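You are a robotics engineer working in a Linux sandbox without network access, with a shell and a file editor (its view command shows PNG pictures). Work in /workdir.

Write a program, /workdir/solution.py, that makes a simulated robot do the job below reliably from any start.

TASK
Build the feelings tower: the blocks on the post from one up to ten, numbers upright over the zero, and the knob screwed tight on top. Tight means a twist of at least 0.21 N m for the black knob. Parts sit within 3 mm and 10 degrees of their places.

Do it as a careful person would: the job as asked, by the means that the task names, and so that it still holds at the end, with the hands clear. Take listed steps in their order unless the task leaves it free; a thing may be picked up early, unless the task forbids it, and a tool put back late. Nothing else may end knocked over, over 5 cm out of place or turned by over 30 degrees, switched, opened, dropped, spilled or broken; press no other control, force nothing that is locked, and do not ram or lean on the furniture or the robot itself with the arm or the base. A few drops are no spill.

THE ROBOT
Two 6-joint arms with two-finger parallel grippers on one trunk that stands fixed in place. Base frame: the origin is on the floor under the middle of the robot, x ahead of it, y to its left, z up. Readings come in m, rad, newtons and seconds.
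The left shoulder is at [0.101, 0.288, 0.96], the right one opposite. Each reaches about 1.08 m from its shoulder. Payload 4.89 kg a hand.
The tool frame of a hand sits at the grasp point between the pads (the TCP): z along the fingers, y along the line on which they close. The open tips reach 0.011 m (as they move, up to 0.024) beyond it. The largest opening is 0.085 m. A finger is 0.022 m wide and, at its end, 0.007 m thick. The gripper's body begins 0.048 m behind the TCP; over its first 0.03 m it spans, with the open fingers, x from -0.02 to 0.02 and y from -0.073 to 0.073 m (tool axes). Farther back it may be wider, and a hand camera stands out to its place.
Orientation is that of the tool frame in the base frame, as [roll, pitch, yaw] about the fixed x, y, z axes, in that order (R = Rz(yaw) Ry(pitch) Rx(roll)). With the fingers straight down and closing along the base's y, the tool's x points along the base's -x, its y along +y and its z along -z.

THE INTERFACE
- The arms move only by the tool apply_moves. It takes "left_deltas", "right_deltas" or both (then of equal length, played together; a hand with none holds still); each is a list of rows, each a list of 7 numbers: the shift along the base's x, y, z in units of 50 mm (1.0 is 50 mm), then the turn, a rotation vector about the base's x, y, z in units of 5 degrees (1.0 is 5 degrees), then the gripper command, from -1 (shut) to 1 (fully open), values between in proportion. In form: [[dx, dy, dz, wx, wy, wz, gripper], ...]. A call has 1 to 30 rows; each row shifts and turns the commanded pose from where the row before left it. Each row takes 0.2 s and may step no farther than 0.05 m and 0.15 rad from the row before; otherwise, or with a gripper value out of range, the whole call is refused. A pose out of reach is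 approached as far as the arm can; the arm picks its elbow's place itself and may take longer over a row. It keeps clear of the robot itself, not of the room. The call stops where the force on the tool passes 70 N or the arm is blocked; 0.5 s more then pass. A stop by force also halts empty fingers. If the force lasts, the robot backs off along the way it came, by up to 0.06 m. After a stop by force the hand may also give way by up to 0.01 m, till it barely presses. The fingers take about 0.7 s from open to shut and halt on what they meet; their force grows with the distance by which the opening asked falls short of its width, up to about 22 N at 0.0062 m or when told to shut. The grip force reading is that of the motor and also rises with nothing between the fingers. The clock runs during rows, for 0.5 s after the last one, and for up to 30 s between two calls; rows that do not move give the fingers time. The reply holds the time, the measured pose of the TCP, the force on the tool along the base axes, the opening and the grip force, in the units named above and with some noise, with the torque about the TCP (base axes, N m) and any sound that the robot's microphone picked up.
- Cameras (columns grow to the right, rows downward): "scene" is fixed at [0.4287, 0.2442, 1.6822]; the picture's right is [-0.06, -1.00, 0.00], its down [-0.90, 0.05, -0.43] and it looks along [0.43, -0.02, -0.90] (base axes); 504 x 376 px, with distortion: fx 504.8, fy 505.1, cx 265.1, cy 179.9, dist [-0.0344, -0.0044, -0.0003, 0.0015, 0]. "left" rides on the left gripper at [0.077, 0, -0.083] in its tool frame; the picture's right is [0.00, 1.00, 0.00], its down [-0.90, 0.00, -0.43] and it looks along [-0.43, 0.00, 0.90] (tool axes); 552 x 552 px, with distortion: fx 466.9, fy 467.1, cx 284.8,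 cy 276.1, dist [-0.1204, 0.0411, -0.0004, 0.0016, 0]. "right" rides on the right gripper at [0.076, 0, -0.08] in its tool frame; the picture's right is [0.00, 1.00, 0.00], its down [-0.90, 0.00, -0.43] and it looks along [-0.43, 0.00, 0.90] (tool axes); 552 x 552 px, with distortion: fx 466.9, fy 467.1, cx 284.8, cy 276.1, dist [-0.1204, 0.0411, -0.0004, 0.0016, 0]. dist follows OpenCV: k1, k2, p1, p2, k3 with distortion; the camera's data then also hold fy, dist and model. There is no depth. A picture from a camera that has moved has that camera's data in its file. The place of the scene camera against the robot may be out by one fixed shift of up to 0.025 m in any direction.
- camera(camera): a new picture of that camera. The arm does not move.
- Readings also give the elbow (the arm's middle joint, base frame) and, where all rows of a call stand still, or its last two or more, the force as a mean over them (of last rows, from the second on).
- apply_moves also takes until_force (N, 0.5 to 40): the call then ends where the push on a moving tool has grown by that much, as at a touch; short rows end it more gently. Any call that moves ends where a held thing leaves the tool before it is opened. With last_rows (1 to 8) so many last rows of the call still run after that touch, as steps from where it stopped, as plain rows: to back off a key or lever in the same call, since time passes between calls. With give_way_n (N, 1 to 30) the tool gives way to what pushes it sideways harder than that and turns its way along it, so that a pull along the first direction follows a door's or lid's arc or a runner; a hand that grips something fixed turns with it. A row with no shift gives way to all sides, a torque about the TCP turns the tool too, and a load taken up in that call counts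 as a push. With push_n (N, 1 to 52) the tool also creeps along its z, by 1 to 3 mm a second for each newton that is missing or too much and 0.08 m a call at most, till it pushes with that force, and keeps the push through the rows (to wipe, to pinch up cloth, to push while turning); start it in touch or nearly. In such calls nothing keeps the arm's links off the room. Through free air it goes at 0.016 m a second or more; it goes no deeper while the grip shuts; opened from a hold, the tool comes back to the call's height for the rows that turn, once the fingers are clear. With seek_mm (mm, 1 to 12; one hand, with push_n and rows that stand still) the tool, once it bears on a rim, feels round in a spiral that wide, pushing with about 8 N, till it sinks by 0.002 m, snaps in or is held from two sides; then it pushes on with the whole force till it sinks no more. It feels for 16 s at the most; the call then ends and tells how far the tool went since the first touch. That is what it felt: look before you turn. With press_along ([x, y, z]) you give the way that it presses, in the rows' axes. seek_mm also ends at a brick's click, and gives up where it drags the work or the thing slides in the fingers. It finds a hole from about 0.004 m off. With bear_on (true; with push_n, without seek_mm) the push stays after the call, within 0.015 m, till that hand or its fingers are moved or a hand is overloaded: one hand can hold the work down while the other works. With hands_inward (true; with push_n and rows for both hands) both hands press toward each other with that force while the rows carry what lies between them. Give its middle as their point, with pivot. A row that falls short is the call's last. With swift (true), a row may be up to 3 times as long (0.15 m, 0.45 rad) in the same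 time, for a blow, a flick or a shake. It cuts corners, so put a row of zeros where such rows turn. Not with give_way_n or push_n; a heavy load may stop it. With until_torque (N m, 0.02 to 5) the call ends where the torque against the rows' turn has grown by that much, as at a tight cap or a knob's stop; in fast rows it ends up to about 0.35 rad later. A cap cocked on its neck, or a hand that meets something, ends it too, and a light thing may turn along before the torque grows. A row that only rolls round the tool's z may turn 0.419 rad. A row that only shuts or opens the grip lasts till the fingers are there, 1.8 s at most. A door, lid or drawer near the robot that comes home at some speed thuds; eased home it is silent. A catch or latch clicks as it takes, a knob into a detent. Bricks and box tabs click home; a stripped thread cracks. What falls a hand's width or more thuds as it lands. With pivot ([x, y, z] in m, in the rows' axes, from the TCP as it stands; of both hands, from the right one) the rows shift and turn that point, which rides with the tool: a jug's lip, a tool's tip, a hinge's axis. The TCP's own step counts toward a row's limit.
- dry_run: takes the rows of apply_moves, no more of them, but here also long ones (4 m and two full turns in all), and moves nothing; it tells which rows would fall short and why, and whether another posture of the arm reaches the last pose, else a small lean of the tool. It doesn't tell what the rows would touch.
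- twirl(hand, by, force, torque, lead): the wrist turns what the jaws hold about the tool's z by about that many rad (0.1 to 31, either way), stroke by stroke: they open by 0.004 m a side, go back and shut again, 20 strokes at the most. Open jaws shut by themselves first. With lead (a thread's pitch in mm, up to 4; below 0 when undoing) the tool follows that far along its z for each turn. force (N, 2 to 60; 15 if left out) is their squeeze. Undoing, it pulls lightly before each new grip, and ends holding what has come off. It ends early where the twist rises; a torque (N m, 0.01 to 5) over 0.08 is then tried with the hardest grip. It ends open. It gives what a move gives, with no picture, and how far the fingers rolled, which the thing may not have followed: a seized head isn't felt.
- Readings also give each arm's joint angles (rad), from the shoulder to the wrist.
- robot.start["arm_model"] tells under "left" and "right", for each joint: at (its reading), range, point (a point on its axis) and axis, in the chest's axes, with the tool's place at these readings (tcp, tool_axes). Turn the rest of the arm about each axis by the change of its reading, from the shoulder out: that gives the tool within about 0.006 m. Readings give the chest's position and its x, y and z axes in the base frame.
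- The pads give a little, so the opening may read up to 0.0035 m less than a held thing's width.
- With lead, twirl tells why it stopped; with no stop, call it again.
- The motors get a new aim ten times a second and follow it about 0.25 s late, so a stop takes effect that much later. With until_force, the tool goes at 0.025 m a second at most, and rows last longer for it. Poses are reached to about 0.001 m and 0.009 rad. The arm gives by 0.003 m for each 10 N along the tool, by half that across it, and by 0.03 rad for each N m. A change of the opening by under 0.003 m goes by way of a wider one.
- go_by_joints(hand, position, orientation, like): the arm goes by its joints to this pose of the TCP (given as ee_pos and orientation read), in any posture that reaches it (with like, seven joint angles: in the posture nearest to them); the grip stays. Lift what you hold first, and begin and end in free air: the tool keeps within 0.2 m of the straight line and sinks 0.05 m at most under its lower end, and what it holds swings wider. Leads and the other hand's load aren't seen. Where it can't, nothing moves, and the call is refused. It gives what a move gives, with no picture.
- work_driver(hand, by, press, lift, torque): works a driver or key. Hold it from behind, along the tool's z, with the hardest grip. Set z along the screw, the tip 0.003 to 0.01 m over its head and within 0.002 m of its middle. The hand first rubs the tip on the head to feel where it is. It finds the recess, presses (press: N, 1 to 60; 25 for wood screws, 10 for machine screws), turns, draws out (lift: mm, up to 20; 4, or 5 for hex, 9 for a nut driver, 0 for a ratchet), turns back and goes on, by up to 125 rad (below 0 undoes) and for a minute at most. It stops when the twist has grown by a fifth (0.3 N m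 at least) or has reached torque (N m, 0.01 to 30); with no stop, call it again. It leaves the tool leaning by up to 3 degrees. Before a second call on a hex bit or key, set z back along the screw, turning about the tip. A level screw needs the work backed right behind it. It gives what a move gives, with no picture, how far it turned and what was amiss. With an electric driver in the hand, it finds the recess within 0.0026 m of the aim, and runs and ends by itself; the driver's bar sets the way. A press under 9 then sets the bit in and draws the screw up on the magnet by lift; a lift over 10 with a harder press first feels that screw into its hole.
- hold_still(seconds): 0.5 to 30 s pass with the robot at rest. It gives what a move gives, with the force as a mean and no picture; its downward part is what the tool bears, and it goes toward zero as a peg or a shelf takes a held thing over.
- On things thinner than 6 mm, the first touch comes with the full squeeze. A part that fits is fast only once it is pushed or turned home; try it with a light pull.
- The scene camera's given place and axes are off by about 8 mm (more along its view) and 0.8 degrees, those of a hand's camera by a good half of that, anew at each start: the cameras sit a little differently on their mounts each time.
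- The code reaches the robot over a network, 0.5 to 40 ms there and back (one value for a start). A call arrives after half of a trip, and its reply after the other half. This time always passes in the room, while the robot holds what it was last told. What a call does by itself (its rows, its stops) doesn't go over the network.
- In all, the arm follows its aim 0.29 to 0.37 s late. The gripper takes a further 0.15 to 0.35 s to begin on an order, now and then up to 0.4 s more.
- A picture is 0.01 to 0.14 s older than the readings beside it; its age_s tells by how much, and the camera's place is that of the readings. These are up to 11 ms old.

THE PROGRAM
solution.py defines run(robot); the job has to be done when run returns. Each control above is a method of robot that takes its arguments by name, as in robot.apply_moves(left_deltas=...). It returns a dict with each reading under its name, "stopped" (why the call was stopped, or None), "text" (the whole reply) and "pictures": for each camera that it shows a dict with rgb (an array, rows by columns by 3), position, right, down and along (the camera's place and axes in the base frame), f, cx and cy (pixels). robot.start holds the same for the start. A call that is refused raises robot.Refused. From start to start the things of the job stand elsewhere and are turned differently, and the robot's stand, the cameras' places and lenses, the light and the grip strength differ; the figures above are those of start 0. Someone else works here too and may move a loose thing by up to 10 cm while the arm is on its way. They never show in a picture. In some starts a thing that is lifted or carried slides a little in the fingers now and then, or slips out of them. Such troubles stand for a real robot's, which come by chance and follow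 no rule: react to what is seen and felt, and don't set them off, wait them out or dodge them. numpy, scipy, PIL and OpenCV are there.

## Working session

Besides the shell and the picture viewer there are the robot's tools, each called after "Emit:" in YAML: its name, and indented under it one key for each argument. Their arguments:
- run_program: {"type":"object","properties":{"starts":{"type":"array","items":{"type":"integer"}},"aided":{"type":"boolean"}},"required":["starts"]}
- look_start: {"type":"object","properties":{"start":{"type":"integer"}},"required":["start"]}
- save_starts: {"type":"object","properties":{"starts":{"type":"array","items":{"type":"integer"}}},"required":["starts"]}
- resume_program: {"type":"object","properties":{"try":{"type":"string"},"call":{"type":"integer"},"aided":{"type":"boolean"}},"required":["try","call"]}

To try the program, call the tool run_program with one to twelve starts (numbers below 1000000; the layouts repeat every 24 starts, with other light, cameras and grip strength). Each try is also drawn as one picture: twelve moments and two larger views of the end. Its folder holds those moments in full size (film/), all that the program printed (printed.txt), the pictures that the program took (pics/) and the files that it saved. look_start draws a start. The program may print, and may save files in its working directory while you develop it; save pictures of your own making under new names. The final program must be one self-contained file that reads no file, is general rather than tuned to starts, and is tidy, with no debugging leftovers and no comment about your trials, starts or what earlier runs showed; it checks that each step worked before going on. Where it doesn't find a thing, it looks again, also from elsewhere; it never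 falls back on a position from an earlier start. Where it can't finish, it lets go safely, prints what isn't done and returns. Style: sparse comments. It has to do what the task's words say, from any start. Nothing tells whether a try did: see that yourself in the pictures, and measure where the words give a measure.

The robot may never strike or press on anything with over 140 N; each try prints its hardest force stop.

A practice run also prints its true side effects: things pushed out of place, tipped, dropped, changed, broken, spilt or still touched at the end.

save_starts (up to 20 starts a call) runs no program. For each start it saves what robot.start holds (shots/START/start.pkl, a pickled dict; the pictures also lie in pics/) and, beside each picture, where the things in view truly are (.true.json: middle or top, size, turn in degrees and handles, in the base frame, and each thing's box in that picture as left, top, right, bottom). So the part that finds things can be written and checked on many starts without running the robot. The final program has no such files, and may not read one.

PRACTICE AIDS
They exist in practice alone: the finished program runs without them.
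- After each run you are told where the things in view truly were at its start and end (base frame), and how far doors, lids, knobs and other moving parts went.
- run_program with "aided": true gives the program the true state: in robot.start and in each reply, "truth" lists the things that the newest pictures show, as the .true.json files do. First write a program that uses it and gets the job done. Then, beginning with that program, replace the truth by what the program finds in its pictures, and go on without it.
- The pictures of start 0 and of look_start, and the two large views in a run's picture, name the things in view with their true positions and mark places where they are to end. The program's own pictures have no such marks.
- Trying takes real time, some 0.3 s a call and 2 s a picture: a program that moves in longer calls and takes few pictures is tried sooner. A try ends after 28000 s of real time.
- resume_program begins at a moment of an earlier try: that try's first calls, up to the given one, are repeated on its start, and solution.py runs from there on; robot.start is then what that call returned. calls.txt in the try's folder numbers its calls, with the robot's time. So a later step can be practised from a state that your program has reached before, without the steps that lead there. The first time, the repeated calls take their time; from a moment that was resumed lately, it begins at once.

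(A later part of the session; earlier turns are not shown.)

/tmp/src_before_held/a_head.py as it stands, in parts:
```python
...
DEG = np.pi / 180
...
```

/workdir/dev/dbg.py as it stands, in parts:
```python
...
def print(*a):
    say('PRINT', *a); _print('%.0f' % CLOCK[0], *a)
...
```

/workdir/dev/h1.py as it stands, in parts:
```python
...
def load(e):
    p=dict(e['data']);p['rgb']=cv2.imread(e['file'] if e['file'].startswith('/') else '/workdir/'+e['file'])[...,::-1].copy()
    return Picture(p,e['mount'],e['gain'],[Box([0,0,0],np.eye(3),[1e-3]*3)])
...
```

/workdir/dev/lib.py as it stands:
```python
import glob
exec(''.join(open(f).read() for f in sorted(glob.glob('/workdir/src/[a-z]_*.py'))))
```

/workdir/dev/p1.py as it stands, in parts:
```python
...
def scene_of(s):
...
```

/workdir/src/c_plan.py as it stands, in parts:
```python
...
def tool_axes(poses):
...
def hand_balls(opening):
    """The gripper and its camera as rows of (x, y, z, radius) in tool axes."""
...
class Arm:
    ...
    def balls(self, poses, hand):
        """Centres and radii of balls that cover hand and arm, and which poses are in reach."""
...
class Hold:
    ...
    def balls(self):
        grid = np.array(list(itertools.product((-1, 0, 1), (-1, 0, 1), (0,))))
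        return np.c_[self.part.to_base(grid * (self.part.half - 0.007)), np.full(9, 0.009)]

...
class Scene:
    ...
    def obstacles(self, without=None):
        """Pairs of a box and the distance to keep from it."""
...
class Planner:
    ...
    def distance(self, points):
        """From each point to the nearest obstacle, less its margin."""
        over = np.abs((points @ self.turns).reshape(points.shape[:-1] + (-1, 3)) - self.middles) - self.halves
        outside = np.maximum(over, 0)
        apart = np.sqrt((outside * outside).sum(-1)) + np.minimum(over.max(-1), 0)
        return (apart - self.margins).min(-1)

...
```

```bash
cd /workdir; grep -v -E 'fitted|^.{7} +(grip|print)' runs/022_start76/trace.txt | cut -c1-200 | awk '{k=$0; sub(/^ *[0-9.]+ /,"",k); if(!(k in s)||$0~/!!/){print}; s[k]=1}' | head -110
```

```text
   0.0 > survey
  21.3  detect knob [pic3 pic5 pic7 ..6] -> True knob[901.8, 204.7, 740.8] yaw 1 up 1.00 cpu5
  21.3 print stand[793.7, 201.7, 747.6] yaw -94 up 1.00 lead 1.56
  21.3 print 1[941.8, -20.1, 739.1] yaw 15 up 1.00 lead 1.05
  21.3 > pick 1[941.8, -20.1, 739.1] yaw 15 up 1.00
  21.3  best_grasp 1[941.8, -20.1, 739.1] yaw 15 up 1.00 -> None  
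  21.3  > coax 1[941.8, -20.1, 739.1] yaw 15 up 1.00
  21.3   route (800.9 199.9 1029.3|-89.9 10.1 0.1) (620.0 350.0 1100.0|0.0 0.0 0.0) 0.085 None -> [(620.0 350.0 1100.0|0.0 0.0 0.0)]  
  44.0   shifts 1[941.8, -20.1, 739.1] yaw 15 up 1.00 -> [[-0.021, 0.077, 0.0] [-0.05, 0.087, 0.0]]  
  44.0   route (478.0 -329.3 1099.9|0.0 -0.0 -0.1) (952.5 -71.2 785.1|3.9 2.1 -33.1) 0 None -> [(627.5 -303.6 967.8|6.7 -2.5 -21.3) (817.3 -214.7 948.8|0.4 -0.7 -28.7) (953.2 -125.9 878.8|3.9 2.1 -33.
  81.7   feel (952.5 -71.2 760.1|3.9 2.1 -33.1) 3 -> False (952.4 -71.7 760.5|3.8 2.2 -33.0) F [0.1, 0.5, 0.8] 
  86.2   route (942.9 -36.0 784.9|3.8 2.2 -33.0) (480.0 -330.0 1100.0|0.0 0.0 0.0) 0 None -> [(943.3 -90.5 878.7|3.8 2.2 -33.0) (761.6 -203.5 1011.1|0.1 1.7 -31.3) (480.0 -330.0 1100.0|0.0 0.0 0.0)]  
  91.7 print stand[793.7, 201.7, 747.6] yaw -94 up 1.00 lead 1.66
  91.7 > search 1
  91.7  detect 1 [pic23] -> False None 
  91.7  route (620.5 349.0 1100.1|-0.1 -0.2 0.1) (856.0 112.6 913.5|-89.0 27.5 0.0) 0.085 None -> [(785.8 199.0 982.6|-49.9 21.2 0.1) (856.0 112.6 913.5|-89.0 27.5 0.0)]  
  96.7  detect 1 [pic25] -> True 1[940.0, -1.2, 739.1] yaw 5 up 1.00 
  96.7   route (854.8 111.8 912.4|-89.2 27.7 -0.1) (917.6 10.6 894.3|-42.1 15.3 0.0) 0.085 None -> [(917.6 10.6 904.3|-42.1 15.3 0.0) (917.6 10.6 894.3|-42.1 15.3 0.0)]  
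 100.4  examine 1[940.0, -1.2, 739.1] yaw 5 up 1.00 pic25 -> True 1[939.4, -1.4, 739.1] yaw 4 up 1.00 
 100.4 print 1[939.4, -1.4, 739.1] yaw 4 up 1.00 lead 1.05
 100.4 > pick 1[939.4, -1.4, 739.1] yaw 4 up 1.00
 100.4  best_grasp 1[939.4, -1.4, 739.1] yaw 4 up 1.00 -> None  
 100.4  > coax 1[939.4, -1.4, 739.1] yaw 4 up 1.00
 100.4   route (917.4 11.0 895.0|-42.1 15.4 0.4) (620.0 350.0 1100.0|0.0 0.0 0.0) 0.085 None -> [(723.3 180.2 1031.5|-5.3 16.3 0.3) (620.0 350.0 1100.0|0.0 0.0 0.0)]  
 105.5   shifts 1[939.4, -1.4, 739.1] yaw 4 up 1.00 -> [[-0.021, 0.077, 0.0] [-0.016, 0.058, 0.0] [-0.03, 0.052, 0.0] ..6]  
 105.5   route (619.0 350.7 1099.7|0.1 -0.2 -0.5) (918.2 17.5 791.9|142.3 -57.2 0.7) 0 None -> [(759.3 190.7 1145.4|64.3 -18.5 0.5) (881.4 -19.1 1019.5|117.8 -44.2 0.1) (884.6 42.8 879.0|142.3 -57.2 0
 143.7 !! call 30 stopped in row 4 (left hand): the force on the tool passed its limit at 70 N (the readings are from after the stop); the commanded pose is now the measured one
 143.7   route (917.0 21.2 800.2|142.2 -57.1 0.5) (918.2 17.5 791.9|142.3 -57.2 0.7) 0 None -> [(918.2 17.5 791.9|142.3 -57.2 0.7)]  
 149.0   feel (918.2 17.5 761.9|142.3 -57.2 0.7) 3 -> True (918.3 19.5 792.5|143.2 -57.6 -1.4) F [-0.1, 1.6, 0.1] 
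 150.1  detect 1 [pic37] -> False None 
 150.1  route (918.4 19.9 816.6|142.8 -57.8 -0.9) (831.3 168.2 1028.8|132.0 -32.2 0.0) 0.085 None -> None  
 150.1 PRINT Trying again: there is no free path
 150.1  detect 1 [pic38] -> False None 
 150.1  route (918.4 19.9 816.6|142.8 -57.8 -0.9) (860.7 112.8 1007.6|-80.2 0.9 0.0) 0.085 None -> None  
 150.1  detect 1 [pic39] -> False None 
 150.1  route (918.4 19.9 816.6|142.8 -57.8 -0.9) (799.1 88.6 987.8|-6.4 7.3 0.0) 0.085 None -> None  
 150.1  detect 1 [pic40] -> False None 
 150.1  route (918.4 19.9 816.6|142.8 -57.8 -0.9) (850.2 128.0 964.0|90.3 -30.1 0.0) 0.085 None -> None  
 150.1  detect 1 [pic41] -> False None 
 150.1  route (918.4 19.9 816.6|142.8 -57.8 -0.9) (824.2 103.3 1008.5|-25.5 4.8 0.0) 0.085 None -> None  
 150.1  detect 1 [pic42] -> False None 
 150.1  route (918.4 19.9 816.6|142.8 -57.8 -0.9) (834.4 135.6 1010.3|-91.8 5.6 0.0) 0.085 None -> None  
 150.1  detect 1 [pic43] -> False None 
 150.1  route (918.4 19.9 816.6|142.8 -57.8 -0.9) (812.8 111.1 987.8|123.4 -25.3 0.0) 0.085 None -> None  
 150.1  detect 1 [pic44] -> False None 
 150.1  route (918.4 19.9 816.6|142.8 -57.8 -0.9) (885.1 155.3 981.8|-112.5 22.3 0.0) 0.085 None -> None  
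 150.1  detect 1 [pic45] -> False None 
 150.1  route (918.4 19.9 816.6|142.8 -57.8 -0.9) (873.1 138.6 994.3|93.4 -24.1 0.0) 0.085 None -> None  
 150.1  detect 1 [pic46] -> False None 
 150.1  route (918.4 19.9 816.6|142.8 -57.8 -0.9) (850.8 42.1 946.8|121.3 -25.2 0.0) 0.085 None -> None  
 150.1  detect 1 [pic47] -> False None 
 150.1  route (918.4 19.9 816.6|142.8 -57.8 -0.9) (890.9 177.5 1016.5|135.2 -30.6 0.0) 0.085 None -> None  
 150.1  detect 1 [pic48] -> False None 
 150.1  route (918.4 19.9 816.6|142.8 -57.8 -0.9) (805.9 102.8 949.6|-61.2 21.1 0.0) 0.085 None -> None  
 150.1  detect 1 [pic49] -> False None 
 150.1  route (918.4 19.9 816.6|142.8 -57.8 -0.9) (906.5 129.2 922.8|73.5 -32.6 0.0) 0.085 None -> [(968.8 133.8 915.7|153.9 -37.9 -0.9) (906.5 129.2 922.8|73.5 -32.6 0.0)]  
 172.1  detect 1 [pic51] -> True 1[939.3, -1.4, 739.1] yaw 4 up 1.00 
 172.1   route (906.9 129.4 924.1|73.7 -32.2 0.4) (906.3 0.8 910.1|128.2 -19.2 0.0) 0.085 None -> [(906.3 0.8 910.1|128.2 -19.2 0.0)]  
 175.5  examine 1[939.3, -1.4, 739.1] yaw 4 up 1.00 pic51 -> True 1[939.5, -1.2, 739.1] yaw 4 up 1.00 
 175.5 print 1[939.5, -1.2, 739.1] yaw 4 up 1.00 lead 1.05
 175.5 > pick 1[939.5, -1.2, 739.1] yaw 4 up 1.00
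 175.5  best_grasp 1[939.5, -1.2, 739.1] yaw 4 up 1.00 -> None  
 175.5  > coax 1[939.5, -1.2, 739.1] yaw 4 up 1.00
 175.5   route (905.5 0.5 910.1|128.4 -19.2 -0.3) (620.0 350.0 1100.0|0.0 0.0 0.0) 0.085 None -> [(620.0 350.0 1100.0|0.0 0.0 0.0)]  
 181.6   shifts 1[939.5, -1.2, 739.1] yaw 4 up 1.00 -> [[-0.021, 0.077, 0.0] [-0.016, 0.058, 0.0] [-0.03, 0.052, 0.0] ..6]  
 181.6   route (618.9 351.1 1099.2|-0.2 -0.0 0.2) (925.7 19.1 792.2|142.3 -56.5 2.5) 0 None -> [(692.0 123.5 986.5|80.7 -33.3 2.1) (857.1 66.5 907.3|142.3 -56.5 2.5) (925.7 19.1 792.2|142.3 -56.5 2.5)
 219.9 !! call 56 stopped in row 5 (left hand): the force on the tool passed its limit at 70 N (the readings are from after the stop); the commanded pose is now the measured one
 219.9   route (920.9 23.5 804.3|142.4 -56.4 1.8) (925.7 19.1 792.2|142.3 -56.5 2.5) 0 None -> [(925.7 19.1 792.2|142.3 -56.5 2.5)]  
 225.3   feel (925.7 19.1 762.2|142.3 -56.5 2.5) 3 -> True (926.4 21.1 793.5|143.2 -57.1 -0.5) F [0.5, 0.6, 0.5] 
 226.4  detect 1 [pic63] -> False None 
 226.4  route (926.4 22.3 819.3|143.2 -57.0 0.6) (792.0 100.9 981.6|-53.3 13.1 0.0) 0.085 None -> None  
 226.4  detect 1 [pic64] -> False None 
 226.4  route (926.4 22.3 819.3|143.2 -57.0 0.6) (896.8 153.4 934.8|-113.6 15.9 0.0) 0.085 None -> [(932.2 91.8 953.0|152.6 -57.8 0.4) (842.4 44.6 930.1|80.2 -13.8 0.0) (896.8 153.4 934.8|-113.6 15.9 
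 240.7  detect 1 [pic67] -> True 1[939.3, -1.2, 739.1] yaw 3 up 1.00 
 240.7   route (898.0 151.3 935.6|-113.8 16.1 -0.1) (843.1 103.7 955.4|-81.3 13.1 0.0) 0.085 None -> [(843.1 103.7 955.4|-81.3 13.1 0.0)]  
 243.6  examine 1[939.3, -1.2, 739.1] yaw 3 up 1.00 pic67 -> True 1[939.4, -1.0, 739.1] yaw 4 up 1.00 
 243.6 print 1[939.4, -1.0, 739.1] yaw 4 up 1.00 lead 1.05
 243.6 > pick 1[939.4, -1.0, 739.1] yaw 4 up 1.00
 243.6  best_grasp 1[939.4, -1.0, 739.1] yaw 4 up 1.00 -> None  
 243.6  > coax 1[939.4, -1.0, 739.1] yaw 4 up 1.00
 243.6   route (843.5 103.2 955.7|-80.9 13.2 -0.2) (620.0 350.0 1100.0|0.0 0.0 0.0) 0.085 None -> [(620.0 350.0 1100.0|0.0 0.0 0.0)]  
 248.3   shifts 1[939.4, -1.0, 739.1] yaw 4 up 1.00 -> [[-0.021, 0.077, 0.0] [-0.016, 0.058, 0.0] [-0.03, 0.052, 0.0] ..6]  
 248.3   route (619.3 349.8 1100.7|-0.2 -0.2 0.4) (924.4 18.9 792.3|140.9 -56.1 3.0) 0 None -> [(678.4 226.1 1008.3|27.6 -4.7 0.8) (816.1 39.2 963.7|138.6 -43.9 0.8) (890.6 43.0 830.2|140.9 -56.1 3.0)
 290.2   feel (924.4 18.9 762.3|140.9 -56.1 3.0) 3 -> True (924.0 20.0 793.1|140.1 -56.8 1.5) F [0.1, 0.7, 0.6] 
 291.3  detect 1 [pic78] -> False None 
 291.3  route (925.0 20.8 817.5|140.1 -56.8 2.2) (859.2 90.4 1017.7|110.5 -16.5 0.0) 0.085 None -> [(936.9 94.9 912.0|146.1 -45.2 0.8) (859.2 90.4 1017.7|110.5 -16.5 0.0)]  
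 296.3  detect 1 [pic80] -> True 1[940.1, -1.1, 739.1] yaw 4 up 1.00 
 296.3   route (859.4 90.4 1017.7|110.5 -16.4 0.2) (911.1 91.6 883.1|100.6 -23.8 0.0) 0.085 None -> [(911.1 91.6 883.1|100.6 -23.8 0.0)]  
 298.7   route (909.8 92.4 882.5|100.7 -23.5 0.0) (891.3 168.6 944.7|122.4 -30.2 0.0) 0.085 None -> [(891.3 168.6 944.7|122.4 -30.2 0.0)]  
 301.2  examine 1[940.1, -1.1, 739.1] yaw 4 up 1.00 pic80 -> True 1[939.9, -1.6, 739.1] yaw 4 up 1.00 
 301.2 print 1[939.9, -1.6, 739.1] yaw 4 up 1.00 lead 1.05
 301.2 > pick 1[939.9, -1.6, 739.1] yaw 4 up 1.00
 301.2  best_grasp 1[939.9, -1.6, 739.1] yaw 4 up 1.00 -> None  
 301.2  > coax 1[939.9, -1.6, 739.1] yaw 4 up 1.00
 301.2   route (890.8 168.1 945.3|122.7 -30.4 -0.1) (620.0 350.0 1100.0|0.0 0.0 0.0) 0.085 None -> [(837.2 248.2 1056.6|36.9 -6.8 -0.1) (620.0 350.0 1100.0|0.0 0.0 0.0)]  
 308.1   shifts 1[939.9, -1.6, 739.1] yaw 4 up 1.00 -> [[-0.021, 0.077, 0.0] [-0.03, 0.052, 0.0] [-0.042, 0.042, 0.0] ..4]  
 308.1   route (621.1 349.1 1099.4|-0.1 0.1 -0.2) (926.5 18.8 792.3|137.9 -56.2 4.7) 0 None -> [(771.9 96.1 986.9|54.9 -5.0 2.3) (893.0 43.6 880.1|137.9 -56.2 4.7) (926.5 18.8 792.3|137.9 -56.2 4.7)] 
 346.0 !! call 87 stopped in row 3 (left hand): the force on the tool passed its limit at 70 N (the readings are from after the stop); the commanded pose is now the measured one
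 346.0   route (924.7 21.0 798.1|137.8 -56.1 4.1) (926.5 18.8 792.3|137.9 -56.2 4.7) 0 None -> [(926.5 18.8 792.3|137.9 -56.2 4.7)]  
 351.4   feel (926.5 18.8 762.3|137.9 -56.2 4.7) 3 -> True (927.1 20.4 793.1|138.1 -56.3 3.5) F [-0.5, 0.6, -0.7] 
 352.5  detect 1 [pic94] -> False None 
 352.5  route (926.6 20.9 817.9|137.8 -56.4 4.1) (833.8 130.0 946.6|107.8 -30.9 0.0) 0.085 None -> [(927.4 126.5 944.6|136.2 -43.5 3.0) (833.8 130.0 946.6|107.8 -30.9 0.0)]  
 356.4  detect 1 [pic96] -> True 1[940.1, -1.4, 739.1] yaw 4 up 1.00 
 356.4   route (834.4 129.9 947.6|107.6 -30.9 0.3) (857.4 10.2 947.3|121.9 -30.9 0.0) 0.085 None -> [(857.4 10.2 947.3|121.9 -30.9 0.0)]  
 358.6  examine 1[940.1, -1.4, 739.1] yaw 4 up 1.00 pic96 -> True 1[939.9, -1.2, 739.1] yaw 4 up 1.00 
 358.6 print 1[939.9, -1.2, 739.1] yaw 4 up 1.00 lead 1.05
 358.6 > pick 1[939.9, -1.2, 739.1] yaw 4 up 1.00
 358.6  best_grasp 1[939.9, -1.2, 739.1] yaw 4 up 1.00 -> None  
 358.6  > coax 1[939.9, -1.2, 739.1] yaw 4 up 1.00
 358.6   route (857.5 9.7 945.6|122.4 -30.8 -0.4) (620.0 350.0 1100.0|0.0 0.0 0.0) 0.085 None -> [(620.0 350.0 1100.0|0.0 0.0 0.0)]  
```

View /workdir/runs/022_start76/film.png

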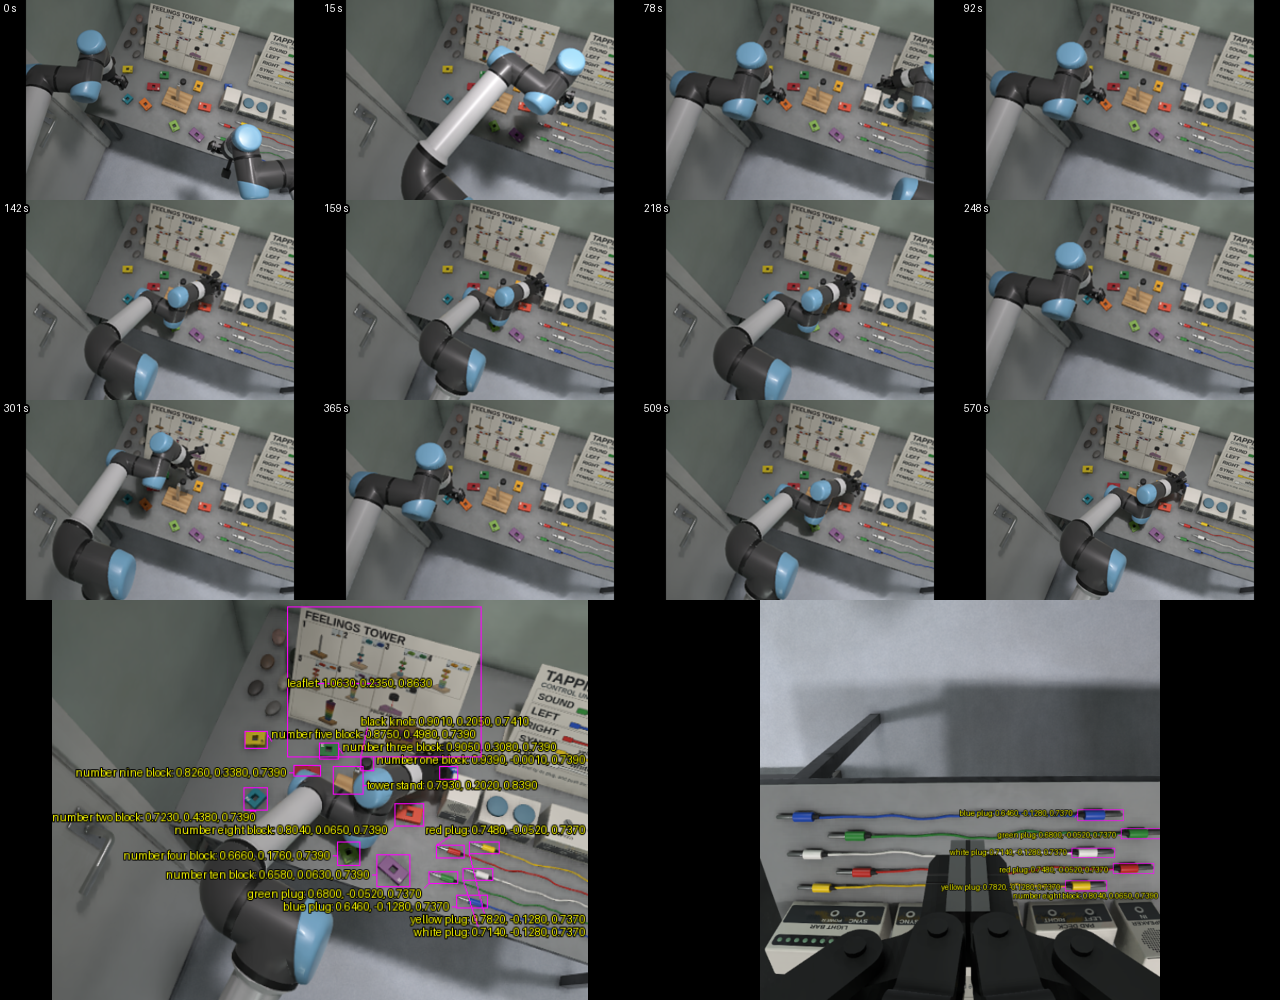

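```bash
cd /workdir && export OMP_NUM_THREADS=1 && tail -1 runs/022_start76/trace.txt && grep -E '\) 3 -> ' runs/022_start76/trace.txt | cut -c1-150 && cat > /tmp/m7.py <<'E'
import sys;sys.path.insert(0,'dev')
from p1 import *
sc=scene_of(4);sc.speaker.centre[:2]=[.858,-.037];arm=Arm(pickle.load(open('shots/4/start.pkl','rb')),'left')
H=hand_balls(0.0)
for p in ([918.3,19.5,792.5,143.2,-57.6,-1.4],[926.4,21.1,793.5,143.2,-57.1,-.5],[924,20,793.1,140.1,-56.8,1.5],[927.1,20.4,793.1,138.1,-56.3,3.5]):
    pose=np.array(p)*[1e-3,1e-3,1e-3,DEG,DEG,DEG]
    c,r,ok=arm.balls(pose[None],H);res=[]
    for k,(b,m) in enumerate(sc.obstacles(1)):
        d=b.distance(c[0])-r
        for i in np.argsort(d)[:3]: res.append((round(float(d[i])*1e3,1),int(i),(H[i]*1e3).round().tolist() if i<len(H) else 'arm',b.centre.round(3).tolist()))
    print(p);[print('   ',x) for x in sorted(res)[:5]]
    ax=tool_axes(pose)
    print('   speaker top edge in tool axes',[(((np.array([x,-.002,.855])-pose[:3])@ax)*1e3).round().tolist() for x in (.823,.845,.87,.893)])
E
python /tmp/m7.py; python - <<'E'
import pickle
L=pickle.load(open('/workdir/runs/022_start76/log.pkl','rb'))
for i in (30,31,32,33,34,35,56,87): print(i,L[i][0],[L[i][2].get(k) for k in ('left_ee_pos','left_force','left_moment','left_grip_width')], (L[i][2].get('stopped') or '')[:230])
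E
```

```text
 568.4 room 0.6175 [ 0.859 -0.037  0.793] [0.974 0.238 0.73 ] table 0.7300826963206813 [ 5.1 -0.   4.   6.5  3.9  0.1]
  81.7   feel (952.5 -71.2 760.1|3.9 2.1 -33.1) 3 -> False (952.4 -71.7 760.5|3.8 2.2 -33.0) F [0.1, 0.5, 0.8] 
 149.0   feel (918.2 17.5 761.9|142.3 -57.2 0.7) 3 -> True (918.3 19.5 792.5|143.2 -57.6 -1.4) F [-0.1, 1.6, 0.1] 
 225.3   feel (925.7 19.1 762.2|142.3 -56.5 2.5) 3 -> True (926.4 21.1 793.5|143.2 -57.1 -0.5) F [0.5, 0.6, 0.5] 
 290.2   feel (924.4 18.9 762.3|140.9 -56.1 3.0) 3 -> True (924.0 20.0 793.1|140.1 -56.8 1.5) F [0.1, 0.7, 0.6] 
 351.4   feel (926.5 18.8 762.3|137.9 -56.2 4.7) 3 -> True (927.1 20.4 793.1|138.1 -56.3 3.5) F [-0.5, 0.6, -0.7] 
 404.4   feel (932.7 22.6 762.4|142.3 -55.8 3.0) 3 -> True (933.0 23.3 792.8|142.4 -56.1 1.6) F [0.3, 1.1, 0.2] 
 462.1   feel (927.5 19.0 762.1|142.3 -56.6 2.3) 3 -> True (927.6 20.7 793.4|142.7 -57.2 -0.2) F [-1.6, 3.3, 0.9] 
 515.0   feel (930.5 21.4 762.4|141.2 -55.8 3.2) 3 -> True (930.1 22.8 792.9|141.0 -56.2 2.5) F [0.2, 0.9, -0.6] 
 567.3   feel (929.9 20.0 762.5|135.0 -55.6 8.0) 3 -> True (930.4 20.7 793.1|134.8 -56.0 6.7) F [0.1, 0.0, 0.4] 
[918.3, 19.5, 792.5, 143.2, -57.6, -1.4]
    (6.5, 11, [0.0, 17.0, -26.0, 15.0], [0.858, -0.037, 0.792])
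    (6.8, 39, 'arm', [0.793, 0.202, 0.853])
    (7.3, 8, [6.0, 31.0, -52.0, 15.0], [0.858, -0.037, 0.792])
    (10.1, 9, [6.0, 45.0, -78.0, 15.0], [0.858, -0.037, 0.792])
    (15.0, 42, 'arm', [0.793, 0.202, 0.853])
   speaker top edge in tool axes [[19.0, 76.0, -85.0], [28.0, 63.0, -71.0], [39.0, 47.0, -54.0], [49.0, 33.0, -39.0]]
[926.4, 21.1, 793.5, 143.2, -57.1, -0.5]
    (4.0, 39, 'arm', [0.793, 0.202, 0.853])
    (7.9, 8, [6.0, 31.0, -52.0, 15.0], [0.858, -0.037, 0.792])
    (8.4, 11, [0.0, 17.0, -26.0, 15.0], [0.858, -0.037, 0.792])
    (10.1, 9, [6.0, 45.0, -78.0, 15.0], [0.858, -0.037, 0.792])
    (14.8, 42, 'arm', [0.793, 0.202, 0.853])
   speaker top edge in tool axes [[14.0, 81.0, -91.0], [24.0, 68.0, -76.0], [35.0, 53.0, -59.0], [45.0, 39.0, -44.0]]
[924, 20, 793.1, 140.1, -56.8, 1.5]
    (3.7, 39, 'arm', [0.793, 0.202, 0.853])
    (7.2, 11, [0.0, 17.0, -26.0, 15.0], [0.858, -0.037, 0.792])
    (7.4, 8, [6.0, 31.0, -52.0, 15.0], [0.858, -0.037, 0.792])
    (10.0, 9, [6.0, 45.0, -78.0, 15.0], [0.858, -0.037, 0.792])
    (14.5, 42, 'arm', [0.793, 0.202, 0.853])
   speaker top edge in tool axes [[17.0, 79.0, -89.0], [26.0, 66.0, -75.0], [37.0, 50.0, -58.0], [47.0, 36.0, -43.0]]
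[927.1, 20.4, 793.1, 138.1, -56.3, 3.5]
    (3.0, 39, 'arm', [0.793, 0.202, 0.853])
    (7.4, 8, [6.0, 31.0, -52.0, 15.0], [0.858, -0.037, 0.792])
    (8.1, 11, [0.0, 17.0, -26.0, 15.0], [0.858, -0.037, 0.792])
    (9.9, 9, [6.0, 45.0, -78.0, 15.0], [0.858, -0.037, 0.792])
    (15.1, 42, 'arm', [0.793, 0.202, 0.853])
   speaker top edge in tool axes [[17.0, 81.0, -91.0], [26.0, 67.0, -77.0], [36.0, 51.0, -60.0], [46.0, 37.0, -45.0]]
30 apply_moves [[0.917, 0.0212, 0.8002], [1.0, 2.1, -0.1], [-0.15, 0.03, -0.18], 0.0018] stopped in row 4 (left hand): the force on the tool passed its limit at 70 N (the readings are from after the stop); the commanded pose is now the measured one
31 apply_moves [[0.9178, 0.0199, 0.7937], [-0.6, 6.9, 3.7], [-0.37, 0.28, -0.47], 0.0] 
32 apply_moves [[0.9183, 0.02, 0.7941], [-0.2, 12.7, 6.2], [-0.74, 0.45, -1.05], 0.0005] 
33 apply_moves [[0.9182, 0.0201, 0.7936], [-1.2, 19.8, 9.7], [-1.06, 0.59, -1.48], 0.0005] 
34 apply_moves [[0.9181, 0.0201, 0.7935], [-2.2, 26.5, 11.1], [-1.36, 0.82, -1.89], 0.0005] 
35 apply_moves [[0.9183, 0.0195, 0.7925], [-0.1, 1.6, 0.1], [0.01, 0.01, -0.05], 0.0] stopped in row 2 (left hand): the force on the tool changed by as much as was asked; the commanded pose now lies on the row's line, as far along as the tool got
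56 apply_moves [[0.9209, 0.0235, 0.8043], [-0.6, 1.0, -0.3], [-0.01, 0.01, 0.0], 0.0] stopped in row 5 (left hand): the force on the tool passed its limit at 70 N (the readings are from after the stop); the commanded pose is now the measured one
87 apply_moves [[0.9247, 0.021, 0.7981], [-0.4, 0.8, 0.0], [0.0, 0.0, 0.01], 0.0063] stopped in row 3 (left hand): the force on the tool passed its limit at 70 N (the readings are from after the stop); the commanded pose is now the measured one
```

```bash
cd /workdir && ls runs/022_start76/film && python - <<'E'
import cv2,glob,numpy as np
fs=sorted(glob.glob('/workdir/runs/022_start76/film/*'))
ims=[cv2.resize(cv2.imread(fs[i])[80:300,260:560],None,fx=2.6,fy=2.6,interpolation=cv2.INTER_CUBIC) for i in (4,6,10,11)]
cv2.imwrite('/tmp/o.png',np.vstack([np.hstack(ims[:2]),np.hstack(ims[2:])]))
E
```

```text
00_0s.png
01_15s.png
02_78s.png
03_92s.png
04_142s.png
05_159s.png
06_218s.png
07_248s.png
08_301s.png
09_365s.png
10_509s.png
11_570s.png
```

View /tmp/o.png

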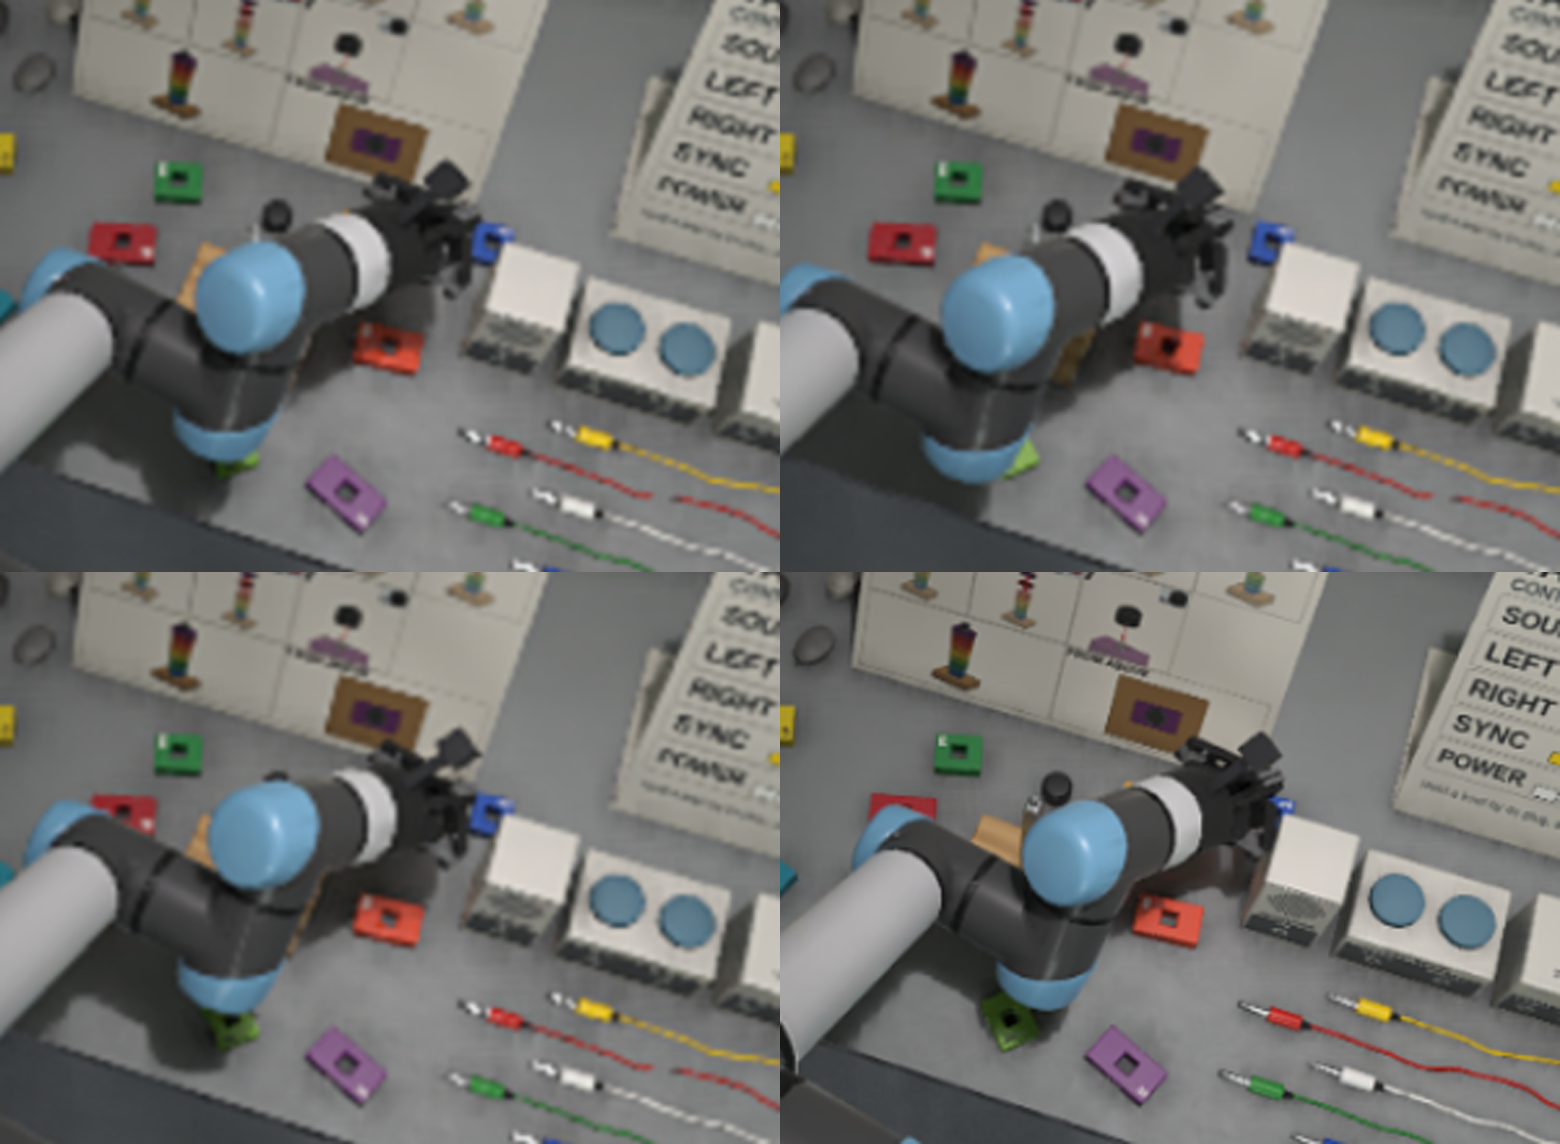

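```bash
cd /workdir; wc -l src/*; cat mk.sh; cat src/a_head.py
```

```text
  140 src/a_head.py
  439 src/b_see.py
  503 src/c_plan.py
   97 src/d_hand.py
  635 src/e_job.py
 1814 total
#!/bin/bash
cd /workdir; if [ "$1" = final ]; then cat src/*.py > solution.py; else cat src/*.py dev/dbg.py "$@" > solution.py; fi; python -m pyflakes solution.py 2>/dev/null; python -c "import ast;ast.parse(open('solution.py').read())"
"""Builds the feelings tower: ten number blocks on the post, then the knob screwed tight."""
import contextlib
import copy
import heapq
import itertools

import cv2
import numpy as np
from scipy import ndimage
from scipy.spatial.distance import cdist
from scipy.spatial.transform import Rotation

DEG = np.pi / 180
UP = np.array([0.0, 0.0, 1.0])
RANDOM = np.random.default_rng(0)
CORNERS = np.array(list(itertools.product((-1.0, 1.0), repeat=3)))

BLOCK_HUES = (224, 193, 137, 91, 52.5, 40, 24, 7.5, 355.5, 281)
BLOCK_HUE_SPANS = (15, 15, 20, 18, 7, 7, 8, 7, 7, 28)
BLOCK_WIDTH, BLOCK_HEIGHT = 0.038, 0.018
KNOB_RADIUS, KNOB_HEIGHT = 0.0148, 0.0215
BASE_SIZE, BASE_TOP = (0.130, 0.100, 0.021), 0.028
POST_WIDTH, POST_TOP, STUD_TOP = 0.014, 0.207, 0.218
THREAD_LEAD, THREAD_TRAVEL = 0.00125, 0.0075
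BEVELS = {"block": 0.0016, "knob": 0.0005, "stand": 0.003}
SPEAKER_SIZE = (0.070, 0.070, 0.125)


class GiveUp(Exception):
    """The job cannot go on."""


class Retry(Exception):
    """A step did not work out and is to be planned anew."""


class Slipped(Exception):
    """The held part has left the fingers."""


def turn(vector):
    return Rotation.from_rotvec(vector).as_matrix()


def turn_of(matrix):
    return Rotation.from_matrix(matrix).as_rotvec()


def yawed(angle):
    return turn(angle * UP)


def heading(angle):
    return np.array([np.cos(angle), np.sin(angle), 0.0])


def unit(vector):
    return vector / np.linalg.norm(vector)


def first(option):
    return option[0]


def wrap(angle):
    return (angle + np.pi) % (2 * np.pi) - np.pi


class Box:
    def __init__(self, centre, axes, size):
        self.centre = np.array(centre, float)
        self.axes = np.array(axes, float)
        self.half = np.array(size, float) / 2

    @property
    def yaw(self):
        return np.arctan2(self.axes[1, 0], self.axes[0, 0])

    def to_base(self, points):
        return self.centre + points @ self.axes.T

    def distance(self, points):
        over = np.abs((points - self.centre) @ self.axes) - self.half
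        return np.linalg.norm(np.maximum(over, 0), axis=-1) + np.minimum(over.max(-1), 0)

    def hides(self, eye, points, margin=0.002):
        start = (eye - self.centre) @ self.axes
        ray = (points - eye) @ self.axes
        ray[np.abs(ray) < 1e-9] = 1e-9
        ends = np.array([(side * (self.half + margin) - start) / ray for side in (-1, 1)])
        enter, leave = ends.min(0).max(-1), ends.max(0).min(-1)
        return (enter < leave) & (leave > 0) & (enter < 0.99)


class Part(Box):
    """A block (1 to 10), the "knob" or the wooden base of the "stand"."""

    def __init__(self, name):
        self.name = name
        self.is_block = isinstance(name, int)
        if self.is_block:
            size = (0.037 + 0.003 * name, BLOCK_WIDTH, BLOCK_HEIGHT)
        else:
            size = BASE_SIZE if name == "stand" else (2 * KNOB_RADIUS, 2 * KNOB_RADIUS, KNOB_HEIGHT)
        super().__init__(np.zeros(3), np.eye(3), size)
        self.shape = CORNERS * self.half
        if name == "knob":
            self.shape = np.array([(r * heading(a) + z * UP) * self.half for a in np.arange(0, 360, 15) * DEG
                                   for r, z in ((1, -1), (1, 0.72), (0.83, 1))])

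    def __str__(self):
        return f"block {self.name}" if self.is_block else f"the {self.name}"

    def at(self, centre, axes=None):
        part = copy.copy(self)
        part.centre = np.array(centre, float)
        part.axes = np.array(self.axes if axes is None else axes)
        return part

    def offset(self, other):
        return float(np.abs(self.to_base(self.shape) - other.to_base(self.shape)).max())

    def rise(self):
        """Height of the centre over what the part lies on."""
        if self.name == "stand":
            return BASE_TOP - self.half[2]
        return -(self.shape @ self.axes[2]).min()

    def lies_flat(self):
        return np.abs(self.axes[2]).max() > 0.9999

    def resting_axes(self):
        sides = [np.eye(3), turn([np.pi / 2, 0, 0]), turn([0, np.pi / 2, 0])]
        return sides[:3 if self.is_block else 2 if self.name == "knob" else 1]


def leaning_card(foot, yaw):
    """The room taken by a sheet that leans back on its prop, from the middle of its lower edge."""
    axes = yawed(yaw) @ turn([0, 20 * DEG, 0])
    return Box(foot + axes @ [0.098, 0, 0.14], axes, (0.2, 0.46, 0.34))
```

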